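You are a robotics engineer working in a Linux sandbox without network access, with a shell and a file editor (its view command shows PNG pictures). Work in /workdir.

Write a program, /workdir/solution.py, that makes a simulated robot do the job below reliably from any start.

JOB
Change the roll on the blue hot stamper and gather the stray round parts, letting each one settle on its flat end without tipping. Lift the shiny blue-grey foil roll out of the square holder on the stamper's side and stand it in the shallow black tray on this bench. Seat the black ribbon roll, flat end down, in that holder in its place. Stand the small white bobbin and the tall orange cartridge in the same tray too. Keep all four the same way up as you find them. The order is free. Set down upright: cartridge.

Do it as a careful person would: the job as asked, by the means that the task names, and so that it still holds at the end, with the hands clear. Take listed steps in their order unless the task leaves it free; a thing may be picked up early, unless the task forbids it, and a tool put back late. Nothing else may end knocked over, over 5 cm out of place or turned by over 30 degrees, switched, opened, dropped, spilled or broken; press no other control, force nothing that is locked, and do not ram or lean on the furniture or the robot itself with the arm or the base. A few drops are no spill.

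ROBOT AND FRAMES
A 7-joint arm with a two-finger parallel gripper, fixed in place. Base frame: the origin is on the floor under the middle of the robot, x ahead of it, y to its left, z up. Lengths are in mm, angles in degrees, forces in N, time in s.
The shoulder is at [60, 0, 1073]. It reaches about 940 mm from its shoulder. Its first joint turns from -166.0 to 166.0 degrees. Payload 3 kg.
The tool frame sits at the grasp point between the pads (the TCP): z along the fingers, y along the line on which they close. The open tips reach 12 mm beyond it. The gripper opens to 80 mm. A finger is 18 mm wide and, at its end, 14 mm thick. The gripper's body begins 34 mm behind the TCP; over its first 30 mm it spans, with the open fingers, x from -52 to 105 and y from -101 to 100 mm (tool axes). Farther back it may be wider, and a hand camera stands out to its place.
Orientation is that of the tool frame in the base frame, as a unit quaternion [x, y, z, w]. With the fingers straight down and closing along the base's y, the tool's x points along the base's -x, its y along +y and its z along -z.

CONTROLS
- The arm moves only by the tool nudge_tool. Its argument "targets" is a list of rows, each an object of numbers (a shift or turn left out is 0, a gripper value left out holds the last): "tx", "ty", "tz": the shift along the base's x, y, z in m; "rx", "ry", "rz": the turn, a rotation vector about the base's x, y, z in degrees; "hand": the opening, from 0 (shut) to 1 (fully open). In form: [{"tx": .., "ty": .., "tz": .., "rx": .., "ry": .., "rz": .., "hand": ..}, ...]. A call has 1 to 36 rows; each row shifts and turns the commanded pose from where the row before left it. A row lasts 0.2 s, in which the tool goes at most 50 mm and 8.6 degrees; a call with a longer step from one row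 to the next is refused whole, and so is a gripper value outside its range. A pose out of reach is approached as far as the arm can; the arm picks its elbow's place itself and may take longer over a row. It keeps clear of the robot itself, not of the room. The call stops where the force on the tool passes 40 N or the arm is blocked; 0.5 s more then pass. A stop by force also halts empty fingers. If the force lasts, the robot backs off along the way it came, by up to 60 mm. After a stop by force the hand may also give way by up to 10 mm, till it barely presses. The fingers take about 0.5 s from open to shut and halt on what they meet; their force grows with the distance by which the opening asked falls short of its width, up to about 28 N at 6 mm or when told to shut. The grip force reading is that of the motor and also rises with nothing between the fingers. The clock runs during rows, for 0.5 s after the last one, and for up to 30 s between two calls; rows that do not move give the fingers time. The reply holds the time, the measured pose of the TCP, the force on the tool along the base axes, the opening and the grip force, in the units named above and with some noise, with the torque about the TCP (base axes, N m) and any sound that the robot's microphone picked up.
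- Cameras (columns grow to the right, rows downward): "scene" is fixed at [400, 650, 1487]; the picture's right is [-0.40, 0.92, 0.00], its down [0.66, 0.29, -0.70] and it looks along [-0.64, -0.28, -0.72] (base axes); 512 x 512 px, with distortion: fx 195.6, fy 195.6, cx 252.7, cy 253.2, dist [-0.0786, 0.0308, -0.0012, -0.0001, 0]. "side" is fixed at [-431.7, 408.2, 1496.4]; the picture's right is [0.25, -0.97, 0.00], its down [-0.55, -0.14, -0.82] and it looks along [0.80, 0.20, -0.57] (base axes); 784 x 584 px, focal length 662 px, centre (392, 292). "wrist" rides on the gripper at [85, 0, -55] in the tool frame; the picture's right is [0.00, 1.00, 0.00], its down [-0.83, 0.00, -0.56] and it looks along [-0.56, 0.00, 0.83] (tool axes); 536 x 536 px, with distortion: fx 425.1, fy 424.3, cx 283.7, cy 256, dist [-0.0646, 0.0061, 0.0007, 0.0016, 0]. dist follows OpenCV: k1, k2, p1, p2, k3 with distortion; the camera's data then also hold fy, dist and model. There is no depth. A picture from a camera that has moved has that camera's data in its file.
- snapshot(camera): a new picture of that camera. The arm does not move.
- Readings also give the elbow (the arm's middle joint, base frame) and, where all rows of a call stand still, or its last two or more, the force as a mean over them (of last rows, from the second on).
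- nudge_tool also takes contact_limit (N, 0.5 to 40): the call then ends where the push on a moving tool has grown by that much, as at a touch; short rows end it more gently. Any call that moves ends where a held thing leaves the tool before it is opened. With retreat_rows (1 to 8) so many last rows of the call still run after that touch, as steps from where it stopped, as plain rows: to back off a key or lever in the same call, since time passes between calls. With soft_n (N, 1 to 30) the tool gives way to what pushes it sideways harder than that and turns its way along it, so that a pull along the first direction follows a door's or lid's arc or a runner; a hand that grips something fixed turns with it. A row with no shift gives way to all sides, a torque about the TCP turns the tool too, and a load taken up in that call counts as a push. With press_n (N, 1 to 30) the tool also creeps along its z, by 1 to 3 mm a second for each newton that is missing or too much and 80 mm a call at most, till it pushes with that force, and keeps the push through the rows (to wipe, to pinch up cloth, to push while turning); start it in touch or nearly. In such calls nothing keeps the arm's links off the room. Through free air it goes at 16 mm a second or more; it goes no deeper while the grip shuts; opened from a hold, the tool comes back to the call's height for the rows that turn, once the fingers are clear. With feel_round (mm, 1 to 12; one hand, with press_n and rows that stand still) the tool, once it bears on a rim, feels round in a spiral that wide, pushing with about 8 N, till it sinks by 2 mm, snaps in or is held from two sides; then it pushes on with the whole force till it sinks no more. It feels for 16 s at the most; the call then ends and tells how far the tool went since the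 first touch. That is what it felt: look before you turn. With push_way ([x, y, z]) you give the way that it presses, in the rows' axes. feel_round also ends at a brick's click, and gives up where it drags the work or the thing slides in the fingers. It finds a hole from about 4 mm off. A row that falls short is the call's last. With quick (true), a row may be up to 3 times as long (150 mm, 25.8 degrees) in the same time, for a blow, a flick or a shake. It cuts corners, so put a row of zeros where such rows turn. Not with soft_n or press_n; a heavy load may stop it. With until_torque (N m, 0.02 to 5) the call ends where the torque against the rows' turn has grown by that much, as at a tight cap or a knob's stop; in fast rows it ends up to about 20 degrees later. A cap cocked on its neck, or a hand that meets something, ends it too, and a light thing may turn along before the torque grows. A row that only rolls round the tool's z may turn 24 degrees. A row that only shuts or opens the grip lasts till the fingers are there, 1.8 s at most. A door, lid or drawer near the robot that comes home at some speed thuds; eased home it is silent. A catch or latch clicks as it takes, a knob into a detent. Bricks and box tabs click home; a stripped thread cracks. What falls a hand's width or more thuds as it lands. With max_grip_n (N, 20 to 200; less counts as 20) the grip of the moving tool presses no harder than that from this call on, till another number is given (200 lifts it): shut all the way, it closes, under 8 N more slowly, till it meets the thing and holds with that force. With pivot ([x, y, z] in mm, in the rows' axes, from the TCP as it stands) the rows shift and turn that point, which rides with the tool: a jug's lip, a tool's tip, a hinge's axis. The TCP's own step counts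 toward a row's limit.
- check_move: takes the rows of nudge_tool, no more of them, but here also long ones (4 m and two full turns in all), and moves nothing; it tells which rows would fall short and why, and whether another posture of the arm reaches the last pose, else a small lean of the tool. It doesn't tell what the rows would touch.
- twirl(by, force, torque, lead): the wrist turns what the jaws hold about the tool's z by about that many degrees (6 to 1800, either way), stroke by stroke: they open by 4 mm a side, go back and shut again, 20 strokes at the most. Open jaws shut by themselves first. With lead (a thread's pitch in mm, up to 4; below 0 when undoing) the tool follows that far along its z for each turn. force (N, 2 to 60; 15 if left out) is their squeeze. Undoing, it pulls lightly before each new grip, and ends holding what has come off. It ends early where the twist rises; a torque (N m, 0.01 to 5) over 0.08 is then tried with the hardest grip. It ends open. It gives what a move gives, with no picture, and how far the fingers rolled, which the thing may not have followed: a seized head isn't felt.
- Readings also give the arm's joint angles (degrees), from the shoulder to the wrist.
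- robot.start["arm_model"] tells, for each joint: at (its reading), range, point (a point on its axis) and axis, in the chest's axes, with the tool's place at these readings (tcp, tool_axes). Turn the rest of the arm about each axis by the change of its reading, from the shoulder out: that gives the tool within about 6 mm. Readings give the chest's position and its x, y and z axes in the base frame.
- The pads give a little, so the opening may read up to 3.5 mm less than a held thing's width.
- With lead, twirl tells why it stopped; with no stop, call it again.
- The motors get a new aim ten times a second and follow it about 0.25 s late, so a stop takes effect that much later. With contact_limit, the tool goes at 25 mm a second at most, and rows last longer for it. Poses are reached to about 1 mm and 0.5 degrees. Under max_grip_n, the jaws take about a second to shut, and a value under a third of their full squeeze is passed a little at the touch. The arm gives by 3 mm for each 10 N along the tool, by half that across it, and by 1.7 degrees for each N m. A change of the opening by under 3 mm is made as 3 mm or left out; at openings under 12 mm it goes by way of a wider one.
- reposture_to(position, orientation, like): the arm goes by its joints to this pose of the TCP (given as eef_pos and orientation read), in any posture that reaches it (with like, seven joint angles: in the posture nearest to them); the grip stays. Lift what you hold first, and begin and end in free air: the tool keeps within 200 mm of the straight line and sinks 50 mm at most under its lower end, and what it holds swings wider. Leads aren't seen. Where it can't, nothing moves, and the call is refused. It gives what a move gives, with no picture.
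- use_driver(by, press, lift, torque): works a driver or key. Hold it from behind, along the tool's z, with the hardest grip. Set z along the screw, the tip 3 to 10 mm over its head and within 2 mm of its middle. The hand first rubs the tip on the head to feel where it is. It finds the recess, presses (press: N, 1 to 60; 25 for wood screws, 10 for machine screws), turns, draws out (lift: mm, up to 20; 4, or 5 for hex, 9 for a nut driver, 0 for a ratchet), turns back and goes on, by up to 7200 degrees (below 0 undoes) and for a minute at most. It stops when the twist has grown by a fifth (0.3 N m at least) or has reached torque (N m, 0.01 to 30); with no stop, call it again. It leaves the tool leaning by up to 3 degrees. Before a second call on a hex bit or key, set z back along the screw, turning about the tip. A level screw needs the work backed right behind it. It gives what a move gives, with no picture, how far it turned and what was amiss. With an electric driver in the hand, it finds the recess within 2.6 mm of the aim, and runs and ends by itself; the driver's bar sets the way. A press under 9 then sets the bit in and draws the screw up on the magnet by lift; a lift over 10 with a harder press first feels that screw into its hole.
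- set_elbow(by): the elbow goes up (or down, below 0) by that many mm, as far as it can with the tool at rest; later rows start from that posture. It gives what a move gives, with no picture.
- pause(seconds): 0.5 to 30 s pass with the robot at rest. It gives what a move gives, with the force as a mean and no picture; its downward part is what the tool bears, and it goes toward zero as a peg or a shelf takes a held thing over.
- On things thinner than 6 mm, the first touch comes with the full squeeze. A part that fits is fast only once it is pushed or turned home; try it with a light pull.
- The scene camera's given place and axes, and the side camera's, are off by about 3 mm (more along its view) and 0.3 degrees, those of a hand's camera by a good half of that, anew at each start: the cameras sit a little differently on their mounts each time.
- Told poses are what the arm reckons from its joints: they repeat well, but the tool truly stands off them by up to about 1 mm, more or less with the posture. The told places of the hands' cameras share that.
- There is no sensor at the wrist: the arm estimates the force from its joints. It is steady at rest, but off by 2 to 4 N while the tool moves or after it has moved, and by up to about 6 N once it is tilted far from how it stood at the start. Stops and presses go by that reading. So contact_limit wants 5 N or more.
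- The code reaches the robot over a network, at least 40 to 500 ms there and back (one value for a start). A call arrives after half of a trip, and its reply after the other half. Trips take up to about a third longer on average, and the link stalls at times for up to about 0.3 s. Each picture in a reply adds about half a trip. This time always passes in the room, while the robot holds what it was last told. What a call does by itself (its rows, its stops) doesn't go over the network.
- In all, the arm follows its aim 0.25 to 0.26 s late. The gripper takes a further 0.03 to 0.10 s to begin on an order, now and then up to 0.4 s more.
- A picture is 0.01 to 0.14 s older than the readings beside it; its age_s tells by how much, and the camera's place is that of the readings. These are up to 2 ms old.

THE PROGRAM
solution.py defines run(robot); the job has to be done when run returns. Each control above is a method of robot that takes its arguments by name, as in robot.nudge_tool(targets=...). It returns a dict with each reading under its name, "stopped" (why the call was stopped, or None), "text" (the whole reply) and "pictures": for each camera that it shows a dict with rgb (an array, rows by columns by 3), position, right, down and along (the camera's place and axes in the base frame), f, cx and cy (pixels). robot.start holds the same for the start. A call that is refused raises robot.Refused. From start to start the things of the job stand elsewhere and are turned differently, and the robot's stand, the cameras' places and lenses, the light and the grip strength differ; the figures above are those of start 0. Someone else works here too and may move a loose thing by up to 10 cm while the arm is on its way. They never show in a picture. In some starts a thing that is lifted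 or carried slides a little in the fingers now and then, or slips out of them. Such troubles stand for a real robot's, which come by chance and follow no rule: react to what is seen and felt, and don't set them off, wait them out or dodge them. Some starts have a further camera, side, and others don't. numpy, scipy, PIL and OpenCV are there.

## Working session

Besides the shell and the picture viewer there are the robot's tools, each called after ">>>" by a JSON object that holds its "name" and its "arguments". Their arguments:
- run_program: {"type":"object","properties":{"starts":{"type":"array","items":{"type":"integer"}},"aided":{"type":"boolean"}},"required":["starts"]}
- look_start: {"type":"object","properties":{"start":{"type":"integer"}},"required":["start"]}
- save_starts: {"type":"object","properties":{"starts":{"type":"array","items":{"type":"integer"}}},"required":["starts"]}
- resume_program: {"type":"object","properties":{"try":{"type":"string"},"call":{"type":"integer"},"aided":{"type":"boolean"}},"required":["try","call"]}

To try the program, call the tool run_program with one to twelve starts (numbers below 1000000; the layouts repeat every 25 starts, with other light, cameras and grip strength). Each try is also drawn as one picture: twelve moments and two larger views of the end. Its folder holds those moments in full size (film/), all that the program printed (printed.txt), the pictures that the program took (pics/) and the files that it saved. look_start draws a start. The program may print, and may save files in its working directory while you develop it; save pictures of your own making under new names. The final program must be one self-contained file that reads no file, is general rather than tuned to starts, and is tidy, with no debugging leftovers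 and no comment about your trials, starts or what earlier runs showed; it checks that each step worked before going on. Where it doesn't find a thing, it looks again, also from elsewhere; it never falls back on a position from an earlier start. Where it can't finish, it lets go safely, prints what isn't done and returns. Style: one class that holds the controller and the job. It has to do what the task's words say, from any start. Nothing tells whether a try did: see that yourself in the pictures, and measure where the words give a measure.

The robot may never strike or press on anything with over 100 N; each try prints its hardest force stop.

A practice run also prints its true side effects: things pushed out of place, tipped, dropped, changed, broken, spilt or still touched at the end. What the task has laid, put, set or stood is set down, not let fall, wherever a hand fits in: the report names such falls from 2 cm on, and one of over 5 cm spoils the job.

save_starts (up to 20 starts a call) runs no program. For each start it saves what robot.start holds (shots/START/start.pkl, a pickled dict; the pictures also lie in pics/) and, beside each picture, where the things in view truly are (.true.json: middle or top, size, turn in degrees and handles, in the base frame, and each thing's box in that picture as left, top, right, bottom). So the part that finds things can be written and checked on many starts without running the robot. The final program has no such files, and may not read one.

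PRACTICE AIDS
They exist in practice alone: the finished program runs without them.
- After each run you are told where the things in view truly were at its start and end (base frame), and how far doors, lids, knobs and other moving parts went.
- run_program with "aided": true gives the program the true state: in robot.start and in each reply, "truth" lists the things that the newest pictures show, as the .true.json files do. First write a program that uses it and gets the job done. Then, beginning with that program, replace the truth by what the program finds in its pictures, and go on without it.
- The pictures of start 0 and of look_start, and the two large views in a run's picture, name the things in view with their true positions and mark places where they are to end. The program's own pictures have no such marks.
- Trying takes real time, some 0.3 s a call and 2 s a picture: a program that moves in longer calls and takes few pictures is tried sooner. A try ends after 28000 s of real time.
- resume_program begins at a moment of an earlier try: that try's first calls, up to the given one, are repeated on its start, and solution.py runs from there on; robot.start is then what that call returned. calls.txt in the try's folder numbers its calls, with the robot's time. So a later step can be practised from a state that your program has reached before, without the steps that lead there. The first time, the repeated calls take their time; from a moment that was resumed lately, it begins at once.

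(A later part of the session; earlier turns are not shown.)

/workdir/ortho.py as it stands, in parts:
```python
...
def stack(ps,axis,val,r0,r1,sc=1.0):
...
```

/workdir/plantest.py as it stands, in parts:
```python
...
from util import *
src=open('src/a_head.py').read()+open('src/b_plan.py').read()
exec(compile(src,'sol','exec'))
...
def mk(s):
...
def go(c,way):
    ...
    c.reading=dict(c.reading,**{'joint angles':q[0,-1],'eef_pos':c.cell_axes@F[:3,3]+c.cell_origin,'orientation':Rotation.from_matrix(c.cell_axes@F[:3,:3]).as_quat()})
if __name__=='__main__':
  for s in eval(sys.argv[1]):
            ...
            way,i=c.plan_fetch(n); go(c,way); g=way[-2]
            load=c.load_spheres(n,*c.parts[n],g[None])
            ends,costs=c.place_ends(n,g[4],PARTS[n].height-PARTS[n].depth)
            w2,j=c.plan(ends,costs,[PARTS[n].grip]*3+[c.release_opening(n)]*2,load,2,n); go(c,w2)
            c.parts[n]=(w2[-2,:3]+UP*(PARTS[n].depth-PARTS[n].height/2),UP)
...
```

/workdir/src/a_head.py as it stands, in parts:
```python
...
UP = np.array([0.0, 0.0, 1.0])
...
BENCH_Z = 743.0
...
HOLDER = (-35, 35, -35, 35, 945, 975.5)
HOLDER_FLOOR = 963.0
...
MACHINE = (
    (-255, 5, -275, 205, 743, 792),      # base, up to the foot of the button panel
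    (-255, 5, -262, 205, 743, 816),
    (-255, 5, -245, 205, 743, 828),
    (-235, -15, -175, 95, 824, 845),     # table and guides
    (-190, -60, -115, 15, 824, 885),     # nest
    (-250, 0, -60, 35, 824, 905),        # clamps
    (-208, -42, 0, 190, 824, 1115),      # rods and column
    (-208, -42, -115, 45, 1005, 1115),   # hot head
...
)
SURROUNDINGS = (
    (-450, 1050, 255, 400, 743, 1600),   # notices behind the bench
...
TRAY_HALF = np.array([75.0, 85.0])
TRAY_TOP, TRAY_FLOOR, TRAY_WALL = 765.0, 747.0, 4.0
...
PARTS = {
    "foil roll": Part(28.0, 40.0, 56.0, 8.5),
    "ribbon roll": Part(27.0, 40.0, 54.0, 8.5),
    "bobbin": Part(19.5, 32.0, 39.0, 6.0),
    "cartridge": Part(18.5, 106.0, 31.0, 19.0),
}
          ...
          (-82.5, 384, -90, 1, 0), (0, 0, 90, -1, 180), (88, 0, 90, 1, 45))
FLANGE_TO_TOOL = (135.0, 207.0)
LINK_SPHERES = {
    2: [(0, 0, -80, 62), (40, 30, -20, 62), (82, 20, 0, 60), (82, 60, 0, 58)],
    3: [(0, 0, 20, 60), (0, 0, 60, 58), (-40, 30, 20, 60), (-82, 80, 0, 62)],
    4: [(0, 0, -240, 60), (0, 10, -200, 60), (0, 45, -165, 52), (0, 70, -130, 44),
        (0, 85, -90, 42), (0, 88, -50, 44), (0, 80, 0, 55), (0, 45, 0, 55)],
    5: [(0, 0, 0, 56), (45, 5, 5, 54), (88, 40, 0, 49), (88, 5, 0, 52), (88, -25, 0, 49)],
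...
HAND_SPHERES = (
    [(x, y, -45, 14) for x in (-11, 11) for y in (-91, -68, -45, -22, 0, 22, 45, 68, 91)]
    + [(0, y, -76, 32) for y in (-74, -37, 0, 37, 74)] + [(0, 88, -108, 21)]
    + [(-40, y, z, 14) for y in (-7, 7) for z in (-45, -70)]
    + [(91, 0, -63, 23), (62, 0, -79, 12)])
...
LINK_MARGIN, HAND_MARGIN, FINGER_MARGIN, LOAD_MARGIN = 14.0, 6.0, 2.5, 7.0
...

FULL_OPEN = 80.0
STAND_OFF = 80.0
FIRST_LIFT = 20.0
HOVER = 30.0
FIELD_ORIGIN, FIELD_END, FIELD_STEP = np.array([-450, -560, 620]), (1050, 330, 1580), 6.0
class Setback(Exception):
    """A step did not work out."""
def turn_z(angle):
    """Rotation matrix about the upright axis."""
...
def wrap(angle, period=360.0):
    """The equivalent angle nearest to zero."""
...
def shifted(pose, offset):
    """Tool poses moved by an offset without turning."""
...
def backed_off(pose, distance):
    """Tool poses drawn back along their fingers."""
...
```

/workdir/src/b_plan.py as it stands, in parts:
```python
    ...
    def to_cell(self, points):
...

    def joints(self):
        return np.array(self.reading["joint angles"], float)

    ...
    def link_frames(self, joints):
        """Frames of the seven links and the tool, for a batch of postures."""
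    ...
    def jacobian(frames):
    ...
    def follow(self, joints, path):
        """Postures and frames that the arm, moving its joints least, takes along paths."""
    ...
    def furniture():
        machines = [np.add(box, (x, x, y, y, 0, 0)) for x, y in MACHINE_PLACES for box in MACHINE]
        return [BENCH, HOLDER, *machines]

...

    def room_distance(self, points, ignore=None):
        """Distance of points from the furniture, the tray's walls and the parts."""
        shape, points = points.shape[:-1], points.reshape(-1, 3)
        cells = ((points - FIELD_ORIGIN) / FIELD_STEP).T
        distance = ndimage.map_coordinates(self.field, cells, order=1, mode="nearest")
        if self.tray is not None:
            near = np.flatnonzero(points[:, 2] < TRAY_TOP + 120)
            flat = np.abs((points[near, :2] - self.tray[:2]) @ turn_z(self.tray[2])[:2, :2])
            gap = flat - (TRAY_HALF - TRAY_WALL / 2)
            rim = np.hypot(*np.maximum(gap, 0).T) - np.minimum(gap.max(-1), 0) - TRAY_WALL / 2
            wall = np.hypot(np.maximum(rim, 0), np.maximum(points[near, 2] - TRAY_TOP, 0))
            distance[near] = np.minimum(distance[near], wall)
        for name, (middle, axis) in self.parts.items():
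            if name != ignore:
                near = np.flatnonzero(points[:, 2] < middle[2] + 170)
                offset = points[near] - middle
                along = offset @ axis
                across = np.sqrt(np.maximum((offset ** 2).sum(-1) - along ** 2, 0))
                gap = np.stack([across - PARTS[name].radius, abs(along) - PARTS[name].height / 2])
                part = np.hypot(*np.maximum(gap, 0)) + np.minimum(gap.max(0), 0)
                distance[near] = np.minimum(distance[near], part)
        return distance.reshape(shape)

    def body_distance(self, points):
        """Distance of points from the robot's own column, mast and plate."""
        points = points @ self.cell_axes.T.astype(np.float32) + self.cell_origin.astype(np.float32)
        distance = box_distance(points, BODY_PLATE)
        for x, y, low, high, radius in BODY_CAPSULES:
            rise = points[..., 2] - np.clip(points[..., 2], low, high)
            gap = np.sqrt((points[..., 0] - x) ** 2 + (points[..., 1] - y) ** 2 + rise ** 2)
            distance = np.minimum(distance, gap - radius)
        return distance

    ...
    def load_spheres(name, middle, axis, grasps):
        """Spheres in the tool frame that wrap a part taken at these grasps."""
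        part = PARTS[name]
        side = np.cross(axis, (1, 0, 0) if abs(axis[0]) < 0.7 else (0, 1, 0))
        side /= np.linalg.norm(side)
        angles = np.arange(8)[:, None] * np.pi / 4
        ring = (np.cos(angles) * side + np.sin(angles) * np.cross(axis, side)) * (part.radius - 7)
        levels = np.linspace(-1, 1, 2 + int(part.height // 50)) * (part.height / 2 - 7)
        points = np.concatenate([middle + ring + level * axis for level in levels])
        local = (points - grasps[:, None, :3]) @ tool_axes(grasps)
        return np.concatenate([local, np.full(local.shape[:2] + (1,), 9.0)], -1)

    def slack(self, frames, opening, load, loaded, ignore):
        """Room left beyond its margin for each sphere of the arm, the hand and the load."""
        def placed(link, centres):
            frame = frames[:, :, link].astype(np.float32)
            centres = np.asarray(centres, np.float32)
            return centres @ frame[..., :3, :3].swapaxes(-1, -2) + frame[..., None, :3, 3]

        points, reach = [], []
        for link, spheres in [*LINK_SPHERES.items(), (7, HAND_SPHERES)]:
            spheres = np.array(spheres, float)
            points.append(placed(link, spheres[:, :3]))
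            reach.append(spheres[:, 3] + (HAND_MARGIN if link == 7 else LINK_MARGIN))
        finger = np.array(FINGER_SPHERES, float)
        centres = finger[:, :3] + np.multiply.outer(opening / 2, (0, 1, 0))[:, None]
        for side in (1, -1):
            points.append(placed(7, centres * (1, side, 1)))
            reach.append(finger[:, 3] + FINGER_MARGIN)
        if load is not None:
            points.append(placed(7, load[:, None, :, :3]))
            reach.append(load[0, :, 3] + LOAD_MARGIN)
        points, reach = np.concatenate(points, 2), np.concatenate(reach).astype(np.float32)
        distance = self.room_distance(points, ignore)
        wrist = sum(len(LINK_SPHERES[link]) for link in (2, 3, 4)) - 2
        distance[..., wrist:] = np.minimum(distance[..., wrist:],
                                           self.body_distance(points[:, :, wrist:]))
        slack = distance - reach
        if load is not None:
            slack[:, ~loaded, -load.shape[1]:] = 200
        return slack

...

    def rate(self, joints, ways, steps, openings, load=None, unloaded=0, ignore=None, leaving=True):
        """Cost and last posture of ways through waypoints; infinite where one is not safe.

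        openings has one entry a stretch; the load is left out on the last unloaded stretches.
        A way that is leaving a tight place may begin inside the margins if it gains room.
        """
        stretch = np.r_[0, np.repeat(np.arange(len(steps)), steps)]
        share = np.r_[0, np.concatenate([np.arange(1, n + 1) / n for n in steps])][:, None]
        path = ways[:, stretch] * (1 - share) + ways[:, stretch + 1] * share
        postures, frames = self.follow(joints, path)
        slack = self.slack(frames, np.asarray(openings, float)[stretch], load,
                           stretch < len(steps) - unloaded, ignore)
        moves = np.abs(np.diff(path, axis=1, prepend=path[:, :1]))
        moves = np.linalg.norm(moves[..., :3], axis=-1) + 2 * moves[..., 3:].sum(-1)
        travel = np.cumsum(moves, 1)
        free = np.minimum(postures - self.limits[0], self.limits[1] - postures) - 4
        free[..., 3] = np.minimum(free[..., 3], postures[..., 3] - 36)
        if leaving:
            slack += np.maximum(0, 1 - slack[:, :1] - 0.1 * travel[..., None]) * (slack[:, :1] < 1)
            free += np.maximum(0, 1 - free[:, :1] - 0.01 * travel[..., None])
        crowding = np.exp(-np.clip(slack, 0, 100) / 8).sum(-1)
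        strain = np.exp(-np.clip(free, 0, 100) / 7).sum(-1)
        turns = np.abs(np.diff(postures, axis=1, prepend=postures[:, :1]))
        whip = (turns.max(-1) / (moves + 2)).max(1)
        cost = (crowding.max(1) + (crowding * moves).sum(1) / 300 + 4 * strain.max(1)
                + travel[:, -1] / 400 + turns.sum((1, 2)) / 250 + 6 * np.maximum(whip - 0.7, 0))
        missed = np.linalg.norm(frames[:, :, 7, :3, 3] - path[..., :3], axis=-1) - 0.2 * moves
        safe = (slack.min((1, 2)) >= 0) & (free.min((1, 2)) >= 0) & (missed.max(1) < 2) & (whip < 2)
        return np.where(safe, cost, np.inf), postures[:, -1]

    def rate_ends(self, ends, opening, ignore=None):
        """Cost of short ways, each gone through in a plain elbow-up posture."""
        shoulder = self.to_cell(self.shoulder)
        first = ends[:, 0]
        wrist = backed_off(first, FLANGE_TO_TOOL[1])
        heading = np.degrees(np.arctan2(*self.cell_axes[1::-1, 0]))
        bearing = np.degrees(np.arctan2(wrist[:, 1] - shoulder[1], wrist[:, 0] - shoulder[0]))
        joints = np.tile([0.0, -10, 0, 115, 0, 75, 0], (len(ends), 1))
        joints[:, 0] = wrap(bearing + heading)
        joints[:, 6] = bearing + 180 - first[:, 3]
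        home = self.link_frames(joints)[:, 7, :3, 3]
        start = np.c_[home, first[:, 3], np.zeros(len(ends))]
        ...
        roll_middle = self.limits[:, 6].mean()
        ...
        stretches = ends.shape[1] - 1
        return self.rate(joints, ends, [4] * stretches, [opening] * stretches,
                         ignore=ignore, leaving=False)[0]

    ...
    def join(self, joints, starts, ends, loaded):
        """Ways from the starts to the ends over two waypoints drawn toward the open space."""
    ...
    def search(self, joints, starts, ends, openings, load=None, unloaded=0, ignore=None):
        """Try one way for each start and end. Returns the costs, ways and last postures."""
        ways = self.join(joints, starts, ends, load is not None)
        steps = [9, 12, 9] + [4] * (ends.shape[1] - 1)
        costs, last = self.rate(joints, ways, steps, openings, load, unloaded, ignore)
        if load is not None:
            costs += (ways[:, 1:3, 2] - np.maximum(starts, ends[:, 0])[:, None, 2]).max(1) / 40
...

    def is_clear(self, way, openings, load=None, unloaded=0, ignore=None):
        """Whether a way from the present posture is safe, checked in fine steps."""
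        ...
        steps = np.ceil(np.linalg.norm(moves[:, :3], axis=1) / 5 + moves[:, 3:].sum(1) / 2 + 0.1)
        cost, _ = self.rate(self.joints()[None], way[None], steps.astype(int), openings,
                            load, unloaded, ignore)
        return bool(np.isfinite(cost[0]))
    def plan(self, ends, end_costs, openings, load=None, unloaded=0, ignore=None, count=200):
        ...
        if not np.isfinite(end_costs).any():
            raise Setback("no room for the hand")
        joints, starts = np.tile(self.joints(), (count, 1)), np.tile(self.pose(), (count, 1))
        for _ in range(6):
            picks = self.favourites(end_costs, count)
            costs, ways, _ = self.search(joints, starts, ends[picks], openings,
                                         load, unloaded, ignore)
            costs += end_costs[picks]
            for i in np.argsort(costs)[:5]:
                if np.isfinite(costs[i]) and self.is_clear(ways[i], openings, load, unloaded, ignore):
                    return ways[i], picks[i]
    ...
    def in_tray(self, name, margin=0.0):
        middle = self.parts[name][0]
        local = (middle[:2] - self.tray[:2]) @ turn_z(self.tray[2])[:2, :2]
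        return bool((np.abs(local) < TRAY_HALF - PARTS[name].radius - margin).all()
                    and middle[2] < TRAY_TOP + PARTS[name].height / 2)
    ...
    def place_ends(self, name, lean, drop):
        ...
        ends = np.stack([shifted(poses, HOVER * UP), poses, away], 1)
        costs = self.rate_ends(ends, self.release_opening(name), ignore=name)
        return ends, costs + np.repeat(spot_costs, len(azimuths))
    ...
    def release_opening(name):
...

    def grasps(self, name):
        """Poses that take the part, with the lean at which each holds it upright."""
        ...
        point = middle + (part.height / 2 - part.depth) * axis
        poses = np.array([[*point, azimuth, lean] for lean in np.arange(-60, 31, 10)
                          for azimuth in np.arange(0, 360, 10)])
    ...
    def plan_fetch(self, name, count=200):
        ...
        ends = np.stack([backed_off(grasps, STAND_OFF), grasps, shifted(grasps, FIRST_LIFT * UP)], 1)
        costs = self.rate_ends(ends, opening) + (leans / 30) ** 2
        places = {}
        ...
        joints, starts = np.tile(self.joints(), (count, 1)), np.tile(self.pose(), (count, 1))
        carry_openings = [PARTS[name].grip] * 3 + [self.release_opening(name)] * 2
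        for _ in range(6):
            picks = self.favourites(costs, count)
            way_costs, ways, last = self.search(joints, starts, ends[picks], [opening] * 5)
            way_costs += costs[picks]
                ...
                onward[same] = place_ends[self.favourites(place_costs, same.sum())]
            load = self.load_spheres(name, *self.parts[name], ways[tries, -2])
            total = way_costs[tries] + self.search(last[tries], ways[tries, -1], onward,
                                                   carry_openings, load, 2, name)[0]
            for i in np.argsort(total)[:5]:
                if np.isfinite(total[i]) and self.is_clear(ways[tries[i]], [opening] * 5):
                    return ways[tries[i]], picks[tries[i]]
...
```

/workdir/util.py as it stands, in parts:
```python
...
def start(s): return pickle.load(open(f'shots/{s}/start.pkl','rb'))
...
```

```bash
cd /workdir; python3 - <<'E'
s=open('src/a_head.py').read()
a=s.index("    (-208, -42, 0, 190, 824, 1115)"); b=s.index("SURROUNDINGS")
s=s[:a]+'''    (-204, -46, 10, 34, 824, 1115),      # guide rods
    (-201, -49, 55, 190, 824, 1115),     # column
    (-184, -66, -115, 52, 995, 1115),    # hot head
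    (-202, -48, -154, 190, 1115, 1294),  # housing
    (-185, -68, -177, -154, 1160, 1205),  # dials
    (-147, -103, -87, -43, 1292, 1435),  # stroke screw
)
MACHINE_MIDDLE = -125
HOSE = ((-48, -15, 35, 65, 1090, 1142), (-21, -7, 33, 44, 1040, 1095), (-12, -5, 36, 52, 1010, 1046),
        (-14, -5, 45, 64, 975, 1018), (-25, -7, 56, 84, 925, 980), (-48, -18, 76, 112, 865, 932))
'''+s[b:]
s=s.replace('''FULL_OPEN = 80.0''','''# One leg of the job: the opening on each stretch, the part that it deals with, and the spheres
# of that part if it is carried. The last two stretches are where hand and part meet or part.
Leg = namedtuple("Leg", "openings part load", defaults=(None, None))

FULL_OPEN = 80.0''')
open('src/a_head.py','w').write(s)
s=open('src/b_plan.py').read()
s=s.replace('''        machines = [np.add(box, (x, x, y, y, 0, 0)) for x, y in MACHINE_PLACES for box in MACHINE]
''','''        left_hose = [(2 * MACHINE_MIDDLE - x1, 2 * MACHINE_MIDDLE - x0, *rest)
                     for x0, x1, *rest in HOSE]
        machines = [np.add(box, (x, x, y, y, 0, 0))
                    for x, y in MACHINE_PLACES for box in (*MACHINE, *HOSE, *left_hose)]
''')
a=s.index("    def room_distance"); b=s.index("    def body_distance")
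s=s[:a]+'''    def room_distance(self, points, ignore):
        """Distance of points from the furniture, the tray's walls and the other parts."""
        shape, points = points.shape[:-1], points.reshape(-1, 3)
        cells = ((points - FIELD_ORIGIN) / FIELD_STEP).T
        distance = ndimage.map_coordinates(self.field, cells, order=1, mode="nearest")
        near = np.flatnonzero(points[:, 2] < TRAY_TOP + 120)
        if self.tray is not None:
            gap = np.abs(self.to_tray(points[near])) - (TRAY_HALF - TRAY_WALL / 2)
            rim = np.hypot(*np.maximum(gap, 0).T) - np.minimum(gap.max(-1), 0) - TRAY_WALL / 2
            wall = np.hypot(np.maximum(rim, 0), np.maximum(points[near, 2] - TRAY_TOP, 0))
            distance[near] = np.minimum(distance[near], wall)
        for name, (middle, _) in self.parts.items():
            if name != ignore:
                near = np.flatnonzero(points[:, 2] < middle[2] + 170)
                distance[near] = np.minimum(distance[near], self.part_distance(name, points[near]))
        return distance.reshape(shape)

    def part_distance(self, name, points):
        middle, axis = self.parts[name]
        offset = points - middle
        along = offset @ axis
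        across = np.sqrt(np.maximum((offset ** 2).sum(-1) - along ** 2, 0))
        gap = np.stack([across - PARTS[name].radius, abs(along) - PARTS[name].height / 2])
        return np.hypot(*np.maximum(gap, 0)) + np.minimum(gap.max(0), 0)

'''+s[b:]
s=s.replace('''    def joints(self):''','''    def to_tray(self, points):
        return (points[..., :2] - self.tray[:2]) @ turn_z(self.tray[2])[:2, :2]

    def joints(self):''')
s=s.replace("def slack(self, frames, opening, load, loaded, ignore):","def slack(self, frames, stretch, leg):")
s=s.replace("        points, reach = [], []\n","""        opening, load = np.array(leg.openings, float)[stretch], leg.load
        under_way = stretch < len(leg.openings) - 2
        points, reach = [], []
""")
s=s.replace("""        distance = self.room_distance(points, ignore)
""","""        distance = self.room_distance(points, leg.part)
        if leg.part and load is None:
            distance[:, under_way] = np.minimum(distance[:, under_way],
                                                self.part_distance(leg.part, points[:, under_way]))
""")
s=s.replace("slack[:, ~loaded,","slack[:, ~under_way,")
s=s.replace("def rate(self, joints, ways, steps, openings, load=None, unloaded=0, ignore=None, leaving=True):","def rate(self, joints, ways, steps, leg, leaving=True):")
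s=s.replace("        openings has one entry a stretch; the load is left out on the last unloaded stretches.\n","")
s=s.replace("""self.slack(frames, np.asarray(openings, float)[stretch], load,
                           stretch < len(steps) - unloaded, ignore)""","self.slack(frames, stretch, leg)")
s=s.replace("def rate_ends(self, ends, opening, ignore=None):","def rate_ends(self, ends, opening, part=None):")
s=s.replace("""[opening] * stretches,
                         ignore=ignore, leaving=False)[0]""","""Leg([opening] * stretches, part), False)[0]""")
s=s.replace("openings, load=None, unloaded=0, ignore=None","leg")
s=s.replace("self.join(joints, starts, ends, load is not None)","self.join(joints, starts, ends, leg.load is not None)")
s=s.replace("""steps, openings, load, unloaded, ignore)
        if load is not None:""","""steps, leg)
        if leg.load is not None:""")
s=s.replace("""steps.astype(int), openings,
                            load, unloaded, ignore)""","steps.astype(int), leg)")
s=s.replace("""ends[picks], openings,
                                         load, unloaded, ignore)""","ends[picks], leg)")
s=s.replace("self.is_clear(ways[i], openings, load, unloaded, ignore)","self.is_clear(ways[i], leg)")
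s=s.replace("ignore=name)","name)")
s=s.replace("""        local = (middle[:2] - self.tray[:2]) @ turn_z(self.tray[2])[:2, :2]
        return bool((np.abs(local) <""","""        return bool((np.abs(self.to_tray(middle)) <""")
s=s.replace("np.arange(-60, 31, 10)","np.arange(-65, 41, 7.5)")
s=s.replace("self.rate_ends(ends, opening) +","self.rate_ends(ends, opening, name) +")
s=s.replace("        carry_openings = [PARTS[name].grip] * 3 + [self.release_opening(name)] * 2\n","        leg = Leg([opening] * 5, name)\n")
s=s.replace("ends[picks], [opening] * 5)","ends[picks], leg)").replace("ways[tries[i]], [opening] * 5)","ways[tries[i]], leg)")
s=s.replace("""            load = self.load_spheres(name, *self.parts[name], ways[tries, -2])
            total = way_costs[tries] + self.search(last[tries], ways[tries, -1], onward,
                                                   carry_openings, load, 2, name)[0]""","""            carry = self.carry_leg(name, ways[tries, -2])
            total = way_costs[tries] + self.search(last[tries], ways[tries, -1], onward, carry)[0]""")
s=s.replace("    def grasps(self, name):",'''    def carry_leg(self, name, grasps):
        openings = [PARTS[name].grip] * 3 + [self.release_opening(name)] * 2
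        return Leg(openings, name, self.load_spheres(name, *self.parts[name], grasps))

    def grasps(self, name):''')
open('src/b_plan.py','w').write(s)
s=open('plantest.py').read()
s=s.replace("load=c.load_spheres(n,*c.parts[n],g[None])","leg=c.carry_leg(n,g[None])").replace("[PARTS[n].grip]*3+[c.release_opening(n)]*2,load,2,n)","leg)").replace("range(8)","range(6)")
open('plantest.py','w').write(s)
E
export OMP_NUM_THREADS=1; (python3 plantest.py "range(0,13)" > /tmp/a.txt 2>&1 &  python3 plantest.py "range(13,25)" > /tmp/b.txt 2>&1; wait); cat /tmp/a.txt /tmp/b.txt | sed 's/ for the hand//g' | cut -c1-190
```

```text
0: foi az-20 l32>-0 c4 q3=49| rib az-80 l25>-20 c9 q3=33| bob az-90 l-5>-60 c5 q3=23| car az-60 l32>-20 c1 q3=53|  4s
1: foi az-20 l32>-40 c4 q3=22| rib az-30 l40>-30 c6 q3=18| bob az20 l-20>-0 c5 q3=6| car az-0 l10>-0 c1 q3=18|  4s
2: foi az-30 l40>-40 c6 q3=24| rib az-100 l32>-20 c7 q3=32| bob az10 l10>-0 c7 q3=31| car az0 l-28>20 c1 q3=19|  4s
3: foi az-30 l32>40 c4 q3=48| rib az-50 l32>-30 c7 q3=15| bob az-10 l-20>0 c5 q3=6| car az-210 l-65>160 c2 q3=18|  4s
4: foi az-200 l-50>180 c6 q3=-5| rib FAIL no clear way| bob az280 l2>-40 c5 q3=-12| car az-0 l-12>20 c2 q3=-10| rib FAIL no clear way| rib FAIL no clear way| LEFT 9s
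5: foi az-200 l-50>200 c7 q3=12| rib FAIL no clear way| bob az-80 l-5>-140 c6 q3=9| car FAIL no room in the tray| rib FAIL no clear way| car FAIL no room in the tray| LEFT 6s
6: foi az-20 l40>-40 c5 q3=27| rib az-50 l40>-20 c6 q3=24| bob az-20 l10>-0 c5 q3=20| car az0 l-42>20 c2 q3=-1|  4s
7: foi az-200 l-50>160 c6 q3=-18| rib az130 l-50>150 c7 q3=-3| bob az220 l-12>-160 c5 q3=-16| car az-110 l-28>-100 c1 q3=-9|  4s
8: foi az-20 l40>-40 c7 q3=-25| rib az-40 l40>-20 c6 q3=-18| bob az40 l-5>20 c5 q3=-32| car az-10 l-5>-0 c2 q3=-39|  4s
9: foi az-20 l40>-40 c5 q3=-20| rib az-50 l32>-20 c7 q3=-2| bob az-20 l2>0 c5 q3=-10| car az-10 l-5>-20 c2 q3=-7|  4s
10: foi az-30 l32>60 c4 q3=48| rib az110 l32>-30 c6 q3=22| bob az40 l-35>100 c6 q3=9| car az30 l-28>20 c1 q3=10|  4s
11: foi az-20 l32>20 c4 q3=8| rib az-50 l-50>-210 c7 q3=-32| bob az210 l-12>-200 c5 q3=-39| car az190 l2>-120 c2 q3=-41|  3s
12: foi az-30 l32>120 c4 q3=40| rib az-120 l40>-30 c5 q3=118| bob az-30 l-28>-20 c5 q3=118| car az-180 l-35>200 c1 q3=89|  3s
13: foi az-20 l40>-60 c8 q3=-31| rib az-60 l40>-20 c6 q3=-29| bob az-10 l18>100 c5 q3=-23| car FAIL no room in the tray| car FAIL no room in the tray| car FAIL no room in the tray| LEFT 3s
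14: foi az-200 l-58>240 c7 q3=20| rib az60 l-58>160 c10 q3=69| bob az90 l-28>-80 c5 q3=36| car az-120 l2>-120 c1 q3=32|  4s
15: foi az-30 l32>60 c5 q3=9| rib az80 l25>-20 c9 q3=4| bob az-10 l2>0 c5 q3=2| car az-0 l40>40 c2 q3=21|  4s
16: foi az160 l-50>140 c6 q3=-12| rib az130 l-50>150 c7 q3=-10| bob az170 l18>200 c5 q3=-11| car az-140 l10>-60 c2 q3=15|  4s
17: foi az-30 l32>40 c4 q3=16| rib az-50 l40>-30 c5 q3=15| bob az10 l-12>0 c4 q3=2| car az30 l-42>20 c2 q3=-4|  4s
18: foi az-20 l32>60 c4 q3=71| rib FAIL no clear way| bob az-30 l10>-80 c5 q3=35| car FAIL no clear way| rib FAIL no clear way| car az-30 l40>-20 c3 q3=82| LEFT 8s
19: foi az-30 l32>-20 c4 q3=36| rib FAIL no clear way| bob az-40 l2>-60 c6 q3=8| car az-0 l-42>160 c2 q3=31| rib FAIL no clear way| rib FAIL no clear way| LEFT 9s
20: foi az-20 l32>-40 c4 q3=5| rib az-80 l40>-30 c6 q3=4| bob FAIL no room| car az-80 l32>-100 c1 q3=-31| bob FAIL no room| bob FAIL no room| LEFT 3s
21: foi az-30 l32>40 c4 q3=34| rib az140 l32>-30 c6 q3=17| bob az-100 l2>-20 c5 q3=15| car az0 l-5>-0 c1 q3=20|  4s
22: foi az-30 l32>40 c4 q3=52| rib az-0 l-50>150 c7 q3=74| bob az-80 l-12>-120 c7 q3=38| car az-30 l25>-0 c1 q3=73|  4s
23: foi az-20 l32>40 c4 q3=27| rib FAIL no room| bob az10 l-20>60 c5 q3=8| car az50 l-28>40 c2 q3=2| rib FAIL no room| rib FAIL no room| LEFT 3s
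24: foi az-20 l32>20 c4 q3=49| rib FAIL no room| bob az-30 l2>-20 c5 q3=9| car az-10 l2>-40 c1 q3=5| rib FAIL no room| rib FAIL no room| LEFT 3s
```

```bash
cd /workdir; python3 - <<'E'
s=open('src/a_head.py').read()
s=s.replace("(-255, 5, -275, 205, 743, 792)","(-251, 1, -275, 205, 743, 792)").replace("(-255, 5, -262, 205, 743, 816)","(-251, 1, -262, 205, 743, 816)").replace("(-255, 5, -245, 205, 743, 828)","(-251, 1, -245, 205, 743, 826)").replace("(-250, 0, -60, 35, 824, 905)","(-242, -8, -60, 35, 824, 905)")
a=s.index("# One leg of"); b=s.index("FULL_OPEN =")
s=s[:a]+'''# What the hand is like on a stretch: its opening, a part that is no obstacle to it, and the
# spheres that wrap what it carries.
Hand = namedtuple("Hand", "opening ignore load", defaults=(None, None))
# A way through tool poses, the posture in which it ends, and which start and end it joins.
Way = namedtuple("Way", "cost poses joints start end")

'''+s[b:]
open('src/a_head.py','w').write(s)
s=open('src/b_plan.py').read()
a=s.index("    def slack(")
s=s[:a]+'''    def slack(self, frames, hand):
        """Room left beyond its margin for each sphere of the arm, the hand and the load."""
        fingers = [(x, side * (y + hand.opening / 2), z, radius)
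                   for x, y, z, radius in FINGER_SPHERES for side in (1, -1)]
        groups = [(link, spheres, LINK_MARGIN) for link, spheres in LINK_SPHERES.items()]
        groups += [(7, HAND_SPHERES, HAND_MARGIN), (7, fingers, FINGER_MARGIN)]
        if hand.load is not None:
            groups.append((7, hand.load[:, None], LOAD_MARGIN))
        points, reach = [], []
        for link, spheres, margin in groups:
            frame, spheres = frames[:, :, link].astype(np.float32), np.array(spheres, np.float32)
            points.append(spheres[..., :3] @ frame[..., :3, :3].swapaxes(-1, -2)
                          + frame[..., None, :3, 3])
            reach.append(spheres[..., 3].reshape(-1, spheres.shape[-2])[0] + margin)
        points = np.concatenate(points, 2)
        distance = self.room_distance(points, hand.ignore)
        wrist = sum(len(LINK_SPHERES[link]) for link in (2, 3, 4)) - 2
        distance[..., wrist:] = np.minimum(distance[..., wrist:],
                                           self.body_distance(points[:, :, wrist:]))
        return distance - np.concatenate(reach)

    # ------------------------------------------------------------------ planning

    def rate(self, joints, poses, steps, hand, leaving=False):
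        """Costs and last postures of ways through tool poses; infinite where one is not safe.

        A way that is leaving a tight place may begin inside the margins if it gains room.
        """
        share = np.arange(1, steps + 1)[:, None] / steps
        path = poses[:, :-1, None] * (1 - share) + poses[:, 1:, None] * share
        path = np.concatenate([poses[:, :1], path.reshape(len(poses), -1, 5)], 1)
        postures, frames = self.follow(joints, path)
        moves = np.abs(np.diff(path, axis=1, prepend=path[:, :1]))
        moves = np.linalg.norm(moves[..., :3], axis=-1) + 2 * moves[..., 3:].sum(-1)
        travel = np.cumsum(moves, 1)[..., None]
        slack = self.slack(frames, hand)
        play = np.minimum(postures - self.limits[0], self.limits[1] - postures) - 3
        play[..., 3] = np.minimum(play[..., 3], postures[..., 3] - LEAST_ELBOW_BEND)
        leaving = np.reshape(leaving, (-1, 1, 1))
        slack += leaving * np.maximum(0, 1 - slack[:, :1] - 0.1 * travel)
        play += leaving * np.maximum(0, 1 - play[:, :1] - 0.01 * travel)
        crowding = np.exp(-np.clip(slack, 0, 100) / 8).sum(-1)
        strain = np.exp(-np.clip(play, 0, 100) / 6).sum(-1)
        turns = np.abs(np.diff(postures, axis=1, prepend=postures[:, :1]))
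        whip = (turns.max(-1) / (moves + 2)).max(1)
        cost = (((crowding + 2 * strain) * moves).sum(1) / 100 + travel[:, -1, 0] / 400
                + turns.sum((1, 2)) / 250 + 6 * np.maximum(whip - 0.7, 0))
        if hand.load is not None:
            cost += (np.maximum(path[..., 2] - BENCH_Z - 100, 0) * moves).sum(1) / 40000
        missed = np.linalg.norm(frames[:, :, 7, :3, 3] - path[..., :3], axis=-1) - 0.2 * moves
        safe = (slack.min((1, 2)) >= 0) & (play.min((1, 2)) >= 0) & (missed.max(1) < 2) & (whip < 2)
        return np.where(safe, cost, np.inf), postures[:, -1]

    def bearing(self, poses):
        """Direction from the shoulder to the wrist."""
        offset = backed_off(poses, FLANGE_TO_TOOL[1])[..., :2] - self.to_cell(self.shoulder)[:2]
        return np.degrees(np.arctan2(offset[..., 1], offset[..., 0]))

    def plain_postures(self, poses):
        """Elbow-up postures that reach tool poses."""
        bearing = self.bearing(poses)
        joints = np.tile([0.0, -10, 0, 115, 0, 75, 0], (len(poses), 1))
        joints[:, 0] = wrap(bearing + np.degrees(np.arctan2(*self.cell_axes[1::-1, 0])))
        joints[:, 6] = bearing + 180 - poses[:, 3]
        home = np.c_[self.link_frames(joints)[:, 7, :3, 3], poses[:, 3], np.zeros(len(poses))]
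        share = np.minimum(np.arange(1, 13) / 9, 1)[:, None]
        joints = self.follow(joints, home[:, None] * (1 - share) + poses[:, None] * share)[0][:, -1]
        roll_middle = self.limits[:, 6].mean()
        joints[:, 6] = roll_middle + wrap(joints[:, 6] - roll_middle)
        return joints

    def rate_ends(self, ends, hand):
        """Costs of the short ways with which a move may end, gone through in a plain posture."""
        return self.rate(self.plain_postures(ends[:, 0]), ends, 4, hand)[0]

    def favourites(self, costs, count):
        """Indices drawn at random with a liking for low costs."""
        spread = self.random.choice((0.7, 2.0, 6.0), (count, 1))
        return np.argmin(costs - spread * self.random.gumbel(size=(count, len(costs))), 1)

    def unwound(self, ends, poses, joints):
        """The ends with azimuths to which the wrist can turn from these poses."""
        turn = wrap(ends[:, 0, 3] - poses[:, 3])
        roll = joints[:, 6] + wrap(self.bearing(ends[:, 0]) - self.bearing(poses)) - turn
        roll += self.random.normal(0, 25, len(roll)) - self.limits[:, 6].mean()
        ends = ends.copy()
        ends[..., 3] += (poses[:, 3] + turn + 360 * np.round(roll / 360) - ends[:, 0, 3])[:, None]
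        return ends

    def detours(self, poses, goals, loaded):
        """Random poses between poses and goals, drawn toward the open space over the bench."""
        count = len(poses)
        share = np.clip(self.random.uniform(-0.3, 1.3, (count, 5)), 0, 1)
        share[:, 1] = share[:, 0]
        via = poses + (goals - poses) * share
        hub = self.random.normal((185, -200, 930), (70, 120, 100), (count, 3))
        boldness = self.random.random((count, 1))
        via[:, :3] += (hub - via[:, :3]) * boldness * self.random.random((count, 3))
        via[:, 2] += self.random.uniform(0, 50, count)
        if not loaded:
            via[:, 4] *= 1 - boldness[:, 0] * self.random.random(count)
        return via

    def search(self, starts, ends, end_costs, hand, last_hand, rounds=(3, 9), count=120):
        """Safe ways from the starts through the ends, cheapest first, found by growing a tree.

        end_costs has one row a start, and hand.load one entry a start. last_hand is the hand
        on the stretches of an end.
        """
        if not np.isfinite(end_costs).any():
            return []
        tree = [Way(way.cost, way.poses[-1:], way.joints, i, None) for i, way in enumerate(starts)]
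        least, found = end_costs.min(1), []
        for done in range(rounds[1]):
            if found and done >= rounds[0]:
                break
            depth = np.array([len(way.poses) for way in tree])
            rank = np.array([way.cost + least[way.start] for way in tree])
            branches = [tree[i] for i in self.favourites(rank - 1.5 * np.minimum(depth, done + 1),
                                                         2 * count)]
            roots = np.array([way.start for way in branches])
            picks = np.empty(2 * count, int)
            for root in np.unique(roots):
                picks[roots == root] = self.favourites(end_costs[root], (roots == root).sum())
            poses = np.array([way.poses[-1] for way in branches])
            joints = np.array([way.joints for way in branches])
            goals = self.unwound(ends[picks], poses, joints)
            targets = goals[:, 0].copy()
            targets[count:] = self.detours(poses[count:], targets[count:], hand.load is not None)
            each = hand if hand.load is None else hand._replace(load=hand.load[roots])
            costs, joints = self.rate(joints, np.stack([poses, targets], 1), 16, each,
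                                      [len(way.poses) == 1 for way in branches])
            costs += [way.cost + 0.3 for way in branches]
            arrived = np.flatnonzero(np.isfinite(costs[:count]))
            if len(arrived):
                last_costs, joints[arrived] = self.rate(joints[arrived], goals[arrived], 5, last_hand)
                costs[arrived] += last_costs + end_costs[roots[arrived], picks[arrived]]
            for i in np.flatnonzero(np.isfinite(costs)):
                onward = goals[i] if i < count else targets[i:i + 1]
                way = Way(costs[i], np.vstack([branches[i].poses, onward]), joints[i],
                          roots[i], picks[i])
                (found if i < count else tree).append(way)
        return sorted(found, key=lambda way: way.cost)

    def here(self):
        return Way(0.0, self.pose()[None], self.joints(), 0, None)

    def is_clear(self, poses, hands):
        """Whether the way from here through the poses is safe, checked in fine steps."""
        joints, pose = self.joints()[None], self.pose()
        for i, (goal, hand) in enumerate(zip(poses, hands)):
            move = np.abs(goal - pose)
            steps = int(np.linalg.norm(move[:3]) / 5 + move[3:].sum() / 2) + 1
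            cost, joints = self.rate(joints, np.array([[pose, goal]]), steps, hand, i == 0)
            if not np.isfinite(cost[0]):
                return False
            pose = goal
        return True

    def first_clear(self, ways, ends, hand, last_hand):
        """The first of the ways that stands a fine check."""
        last = ends.shape[1] - 1
        for way in ways[:12]:
            if self.is_clear(way.poses[1:], [hand] * (len(way.poses) - 1 - last) + [last_hand] * last):
                return way
        raise Setback("no clear way")

    def plan(self, ends, end_costs, hand, last_hand):
        """The best safe way from here through one of the ends."""
        ways = self.search([self.here()], ends, end_costs[None], hand, last_hand)
        return self.first_clear(ways, ends, hand, last_hand)

    # ------------------------------------------------------------------ grasps and places

    def in_tray(self, name, margin=0.0):
        middle = self.parts[name][0]
        return bool((np.abs(self.to_tray(middle)) < TRAY_HALF - PARTS[name].radius - margin).all())

    def gaps(self, name, points):
        """Room between the part, if it stood at these points, and the other parts."""
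        gaps = np.full(len(points), 200.0)
        for other, (middle, _) in self.parts.items():
            if other != name and middle[2] < HOLDER[4]:
                level = np.c_[points, np.full(len(points), middle[2])]
                gaps = np.minimum(gaps, self.part_distance(other, level) - PARTS[name].radius)
        return gaps

    def spots(self, name, place):
        """Points where the part's foot may be set down, and what each costs."""
        if place == "holder":
            return np.array([[*self.holder, HOLDER_FLOOR]]), np.zeros(1)
        if place == "bench":
            points = np.array([(x, y) for x in range(110, 290, 40) for y in range(-260, 120, 40)])
            tray_gap = (np.abs(self.to_tray(points)) - TRAY_HALF).max(1) - PARTS[name].radius
            gaps = np.minimum(self.gaps(name, points), tray_gap)
            costs = 6 * np.exp(-gaps / 40) + np.abs(points[:, 0] - 180) / 60
            best = [i for i in np.argsort(costs)[:10] if gaps[i] > 20]
            return np.c_[points, np.full(len(points), BENCH_Z)][best], costs[best]
        grid = np.array([(x, y) for x in (-1, 0, 1) for y in (-1, -0.4, 0.4, 1)])
        local = grid * (TRAY_HALF - TRAY_WALL - PARTS[name].radius - 12)
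        points = self.tray[:2] + local @ turn_z(self.tray[2])[:2, :2].T
        gaps = self.gaps(name, points)
        waiting = sum(other not in (name, "ribbon roll") and not self.in_tray(other)
                      for other in self.parts)
        costs = 6.0 * waiting * (1 - np.abs(grid)).sum(1) + 4 * np.exp(-gaps / 20)
        return np.c_[points, np.full(len(points), TRAY_FLOOR)][gaps > 10], costs[gaps > 10]

    def place_ends(self, name, place, lean, drop):
        """Ways down onto a place and back out, for a tool that is drop over the part's foot."""
        feet, spot_costs = self.spots(name, place)
        if not len(feet):
            raise Setback(f"no room for the {name}")
        azimuths = np.arange(0, 360, 5 if len(feet) == 1 else 20)
        poses = np.array([[*(foot + drop * UP), a, lean] for foot in feet for a in azimuths])
        away = shifted(backed_off(poses, 0.8 * STAND_OFF), 0.2 * STAND_OFF * UP)
        ends = np.stack([shifted(poses, HOVER * UP), poses, away], 1)
        return ends, self.rate_ends(ends, self.releasing(name)) + np.repeat(spot_costs, len(azimuths))

    @staticmethod
    def releasing(name):
        return Hand(2 * PARTS[name].radius + 12, name)

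    @staticmethod
    def reaching(name):
        return Hand(min(2 * PARTS[name].radius + 22, FULL_OPEN), name)

    def carrying(self, name, grasps):
        return Hand(PARTS[name].grip, name, self.load_spheres(name, *self.parts[name], grasps))

    def grasps(self, name):
        """Poses that take the part, with the lean at which each holds it upright."""
        part = PARTS[name]
        middle, axis = self.parts[name]
        point = middle + (part.height / 2 - part.depth) * axis
        poses = np.array([[*point, azimuth, lean] for lean in np.arange(-60, 46, 7.5)
                          for azimuth in np.arange(0, 360, 10)])
        return poses, poses[:, 4], np.full(len(poses), part.height - part.depth)

    def plan_fetch(self, name, place):
        """A way to a grasp of the part from which it can also be carried to the place."""
        grasps, leans, drops = self.grasps(name)
        ends = np.stack([backed_off(grasps, STAND_OFF), grasps, shifted(grasps, FIRST_LIFT * UP)], 1)
        last_hand = self.reaching(name)
        hand = last_hand._replace(ignore=None)
        costs = self.rate_ends(ends, last_hand) + (leans / 30) ** 2
        onward, onward_costs, onward_leans = [], [], []
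        for lean in np.unique(leans[np.isfinite(costs)]):
            place_ends, place_costs = self.place_ends(name, place, lean, drops[leans == lean][0])
            costs[leans == lean] += place_costs.min()
            onward.extend(place_ends)
            onward_costs.extend(place_costs)
            onward_leans.extend([lean] * len(place_costs))
        ways = self.search([self.here()], ends, costs[None], hand, last_hand)
        by_grasp = {way.end: way for way in reversed(ways)}
        ways = sorted(by_grasp.values(), key=lambda way: way.cost)[:40]
        if not ways:
            raise Setback(f"no way to the {name}")
        fitting = leans[[way.end for way in ways], None] == onward_leans
        carries = self.search(ways, np.array(onward), np.where(fitting, onward_costs, np.inf),
                              self.carrying(name, np.array([way.poses[-2] for way in ways])),
                              self.releasing(name))
        order = dict.fromkeys(carry.start for carry in carries)
        return self.first_clear([ways[i] for i in order], ends, hand, last_hand)

    def plan_elbow(self):
        """By how much the elbow can safely rise with the tool at rest."""
        joints, pose = self.joints()[None], self.pose()[None, None]
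        hand = Hand(self.reading["grip_width"])
        frames = self.link_frames(joints)
        first = top = frames[0, 3, 2, 3]
        least = min(self.slack(frames[None], hand).min(), 0) - 0.5
        for _ in range(120):
            idle = 2 * np.linalg.svd(self.jacobian(frames)[0])[2][-1]
            options, frames = self.follow(joints + [idle, -idle], np.repeat(pose, 2, 0))
            best = np.argmax(frames[:, 0, 3, 2, 3])
            joints, frames = options[best], frames[best]
            play = np.minimum(joints - self.limits[0], self.limits[1] - joints).min()
            if frames[0, 3, 2, 3] < top + 0.05 or play < 8 or self.slack(frames[None], hand).min() < least:
                break
            top = frames[0, 3, 2, 3]
            self.elbow_joints = joints[0]
        return top - first
'''
open('src/b_plan.py','w').write(s)
s=open('src/a_head.py').read()
s=s.replace("FLANGE_TO_TOOL = (135.0, 207.0)\n","FLANGE_TO_TOOL = (135.0, 207.0)\nLEAST_ELBOW_BEND = 36.0\n")
open('src/a_head.py','w').write(s)
s=open('plantest.py').read()
s=s[:s.index("if __name__")]+'''
def move(c,n,place):
    if c.plan_elbow()>3: c.reading=dict(c.reading,**{'joint angles':c.elbow_joints})
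    way=c.plan_fetch(n,place).poses; go(c,way); g=way[-2]
    ends,costs=c.place_ends(n,place,g[4],PARTS[n].height-PARTS[n].depth)
    w=c.plan(ends,costs,c.carrying(n,g[None]),c.releasing(n)); w2=w.poses; go(c,w2)
    c.parts[n]=(w2[-2,:3]+UP*(PARTS[n].depth-PARTS[n].height/2),UP)
    return f' {n[:3]}>{place[0]} az{wrap(g[3]):.0f} l{g[4]:.0f}>{wrap(w2[-1,3]):.0f} n{len(way)-3},{len(w2)-3} c{w.cost:.0f}|'
if __name__=='__main__':
  for s in eval(sys.argv[1]):
    c=mk(s); t=time.time(); out=f'{s}:'
    todo=list(PARTS)
    for k in range(6):
        if not todo: break
        n=todo.pop(0)
        if n=='ribbon roll' and 'foil roll' in todo: todo.append(n); continue
        try: out+=move(c,n,'holder' if n=='ribbon roll' else 'tray')
        except Setback as e:
            out+=f' {n[:3]} FAIL {e}|'
            try: out+=move(c,n,'bench'); todo.insert(0,n)
            except Setback as e: out+=' FAIL2|'; todo.append(n)
    print(out,'LEFT' if todo else '',f'{time.time()-t:.0f}s',flush=True)
'''
open('plantest.py','w').write(s)
E
export OMP_NUM_THREADS=1; (python3 plantest.py "range(0,13)" > /tmp/a.txt 2>&1 &  python3 plantest.py "range(13,25)" > /tmp/b.txt 2>&1; wait); cat /tmp/a.txt /tmp/b.txt | cut -c1-230
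```

```text
0: foi>t az-30 l38>0 n2,2 c8| rib>h az-80 l30>-25 n2,3 c17| bob>t az-80 l-8>-60 n1,2 c9| car>t az-40 l30>-20 n1,3 c6|  7s
1: foi>t az-20 l38>-40 n2,2 c10| rib>h az-40 l38>-25 n1,2 c11| bob>t az-10 l-22>0 n1,2 c8| car>t az20 l0>20 n1,2 c4|  6s
2: foi>t az-30 l38>60 n1,2 c9| rib>h az-100 l30>-20 n2,2 c13| bob>t az-10 l15>0 n1,2 c9| car>t az0 l-15>0 n1,2 c4|  7s
3: foi>t az-20 l38>40 n2,3 c9| rib>h az-60 l38>-35 n2,3 c12| bob>t az-10 l-22>60 n1,2 c9| car>t az-40 l45>-20 n1,2 c6|  6s
4: foi>t az-20 l38>0 n2,3 c8| rib FAIL no clear way| rib>b az0 l-30>0 n1,1 c5| rib>h az0 l-52>155 n1,3 c17| bob>t az-120 l8>-140 n1,2 c13| car>t az-150 l15>-160 n1,2 c6|  9s
5: foi>t az-20 l38>-20 n2,3 c9| rib>h az10 l-52>150 n1,4 c19| bob>t az50 l-15>0 n2,2 c11| car>t az20 l-8>0 n2,2 c8|  6s
6: foi>t az-20 l38>60 n1,2 c10| rib>h az-40 l45>-25 n1,2 c9| bob>t az-10 l8>0 n1,2 c9| car>t az0 l-38>20 n1,3 c7|  6s
7: foi>t az160 l-52>-120 n3,2 c12| rib>h az140 l-52>155 n2,2 c12| bob>t az-150 l-15>-160 n1,3 c10| car>t az-150 l-15>-160 n1,2 c4|  6s
8: foi>t az-20 l38>60 n1,2 c10| rib>h az-30 l45>-30 n2,2 c9| bob>t az30 l-8>-60 n2,3 c11| car>t az-80 l-15>-80 n1,2 c4|  6s
9: foi>t az-20 l38>-40 n1,2 c9| rib>h az120 l-52>150 n2,2 c9| bob>t az-140 l-8>-80 n1,2 c10| car>t az-10 l8>0 n1,2 c5|  7s
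10: foi>t az-30 l30>-40 n1,3 c10| rib>h az-30 l30>-25 n2,2 c12| bob>t az40 l-30>80 n1,2 c10| car>t az40 l-15>20 n1,3 c5|  7s
11: foi>t az-20 l38>20 n1,2 c10| rib>h az-50 l-52>160 n2,3 c13| bob>t az-140 l-8>-100 n1,2 c8| car>t az-80 l8>-100 n1,2 c6|  7s
12: foi>t az-20 l30>20 n1,3 c9| rib>h az50 l-52>155 n1,4 c18| bob>t az-10 l-22>-20 n2,2 c9| car>t az-10 l22>-20 n1,2 c6|  7s
13: foi>t az-20 l38>60 n1,2 c9| rib>h az-50 l45>-30 n2,3 c11| bob>t az0 l15>20 n1,2 c9| car>t az20 l15>20 n1,2 c4|  6s
14: foi>t az-30 l38>60 n1,2 c10| rib>h az-30 l38>-30 n2,2 c11| bob>t az90 l-30>100 n2,2 c11| car>t az40 l-8>40 n1,3 c5|  6s
15: foi>t az-30 l38>60 n1,2 c10| rib>h az0 l30>-25 n2,3 c12| bob>t az-10 l0>-40 n1,2 c10| car>t az10 l45>40 n1,2 c6|  6s
16: foi>t az160 l-52>140 n2,3 c8| rib>h az100 l-52>150 n2,3 c12| bob>t az-180 l15>-80 n1,2 c10| car>t az-110 l0>-100 n1,2 c4|  6s
17: foi>t az-20 l38>40 n1,3 c10| rib>h az-50 l38>-30 n2,2 c12| bob>t az10 l-15>-80 n1,2 c9| car>t az-150 l15>-120 n1,2 c5|  7s
18: foi>t az-20 l30>-20 n1,3 c10| rib FAIL no clear way| rib>b az-100 l0>-120 n2,3 c8| rib>h az-30 l30>-30 n1,2 c9| bob>t az-30 l15>-40 n2,2 c10| car>t az-30 l38>0 n1,2 c7|  9s
19: foi>t az-30 l30>-20 n1,2 c8| rib>h az20 l-52>155 n2,2 c17| bob>t az110 l8>100 n1,2 c9| car>t az30 l-30>80 n1,3 c7|  6s
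20: foi>t az-20 l38>-40 n2,2 c9| rib>h az-90 l45>-30 n1,3 c11| bob FAIL no way to the bobbin| FAIL2| car>t az-70 l38>-80 n1,2 c5| bob FAIL no way to the bobbin| FAIL2| bob FAIL no way to the bobbin| FAIL2| LEFT 5s
21: foi>t az-30 l30>40 n1,2 c9| rib>h az140 l30>-30 n1,2 c14| bob>t az-80 l0>-20 n1,2 c10| car>t az0 l8>20 n1,2 c4|  6s
22: foi>t az-30 l30>40 n2,2 c9| rib>h az0 l-52>150 n1,5 c23| bob>t az60 l0>80 n1,2 c11| car>t az-40 l22>-20 n2,2 c5|  7s
23: foi>t az-20 l38>40 n2,2 c9| rib FAIL no way to the ribbon roll| FAIL2| bob>t az0 l-22>0 n1,2 c8| car>t az-10 l-15>0 n1,3 c5| rib FAIL no way to the ribbon roll| FAIL2| rib FAIL no way to the ribbon roll| FAIL2| LEFT 6s
24: foi>t az-20 l30>20 n2,3 c9| rib FAIL no way to the ribbon roll| FAIL2| bob>t az-50 l0>-20 n1,2 c9| car>t az0 l8>20 n1,3 c6| rib FAIL no way to the ribbon roll| FAIL2| rib FAIL no way to the ribbon roll| FAIL2| LEFT 6s
```

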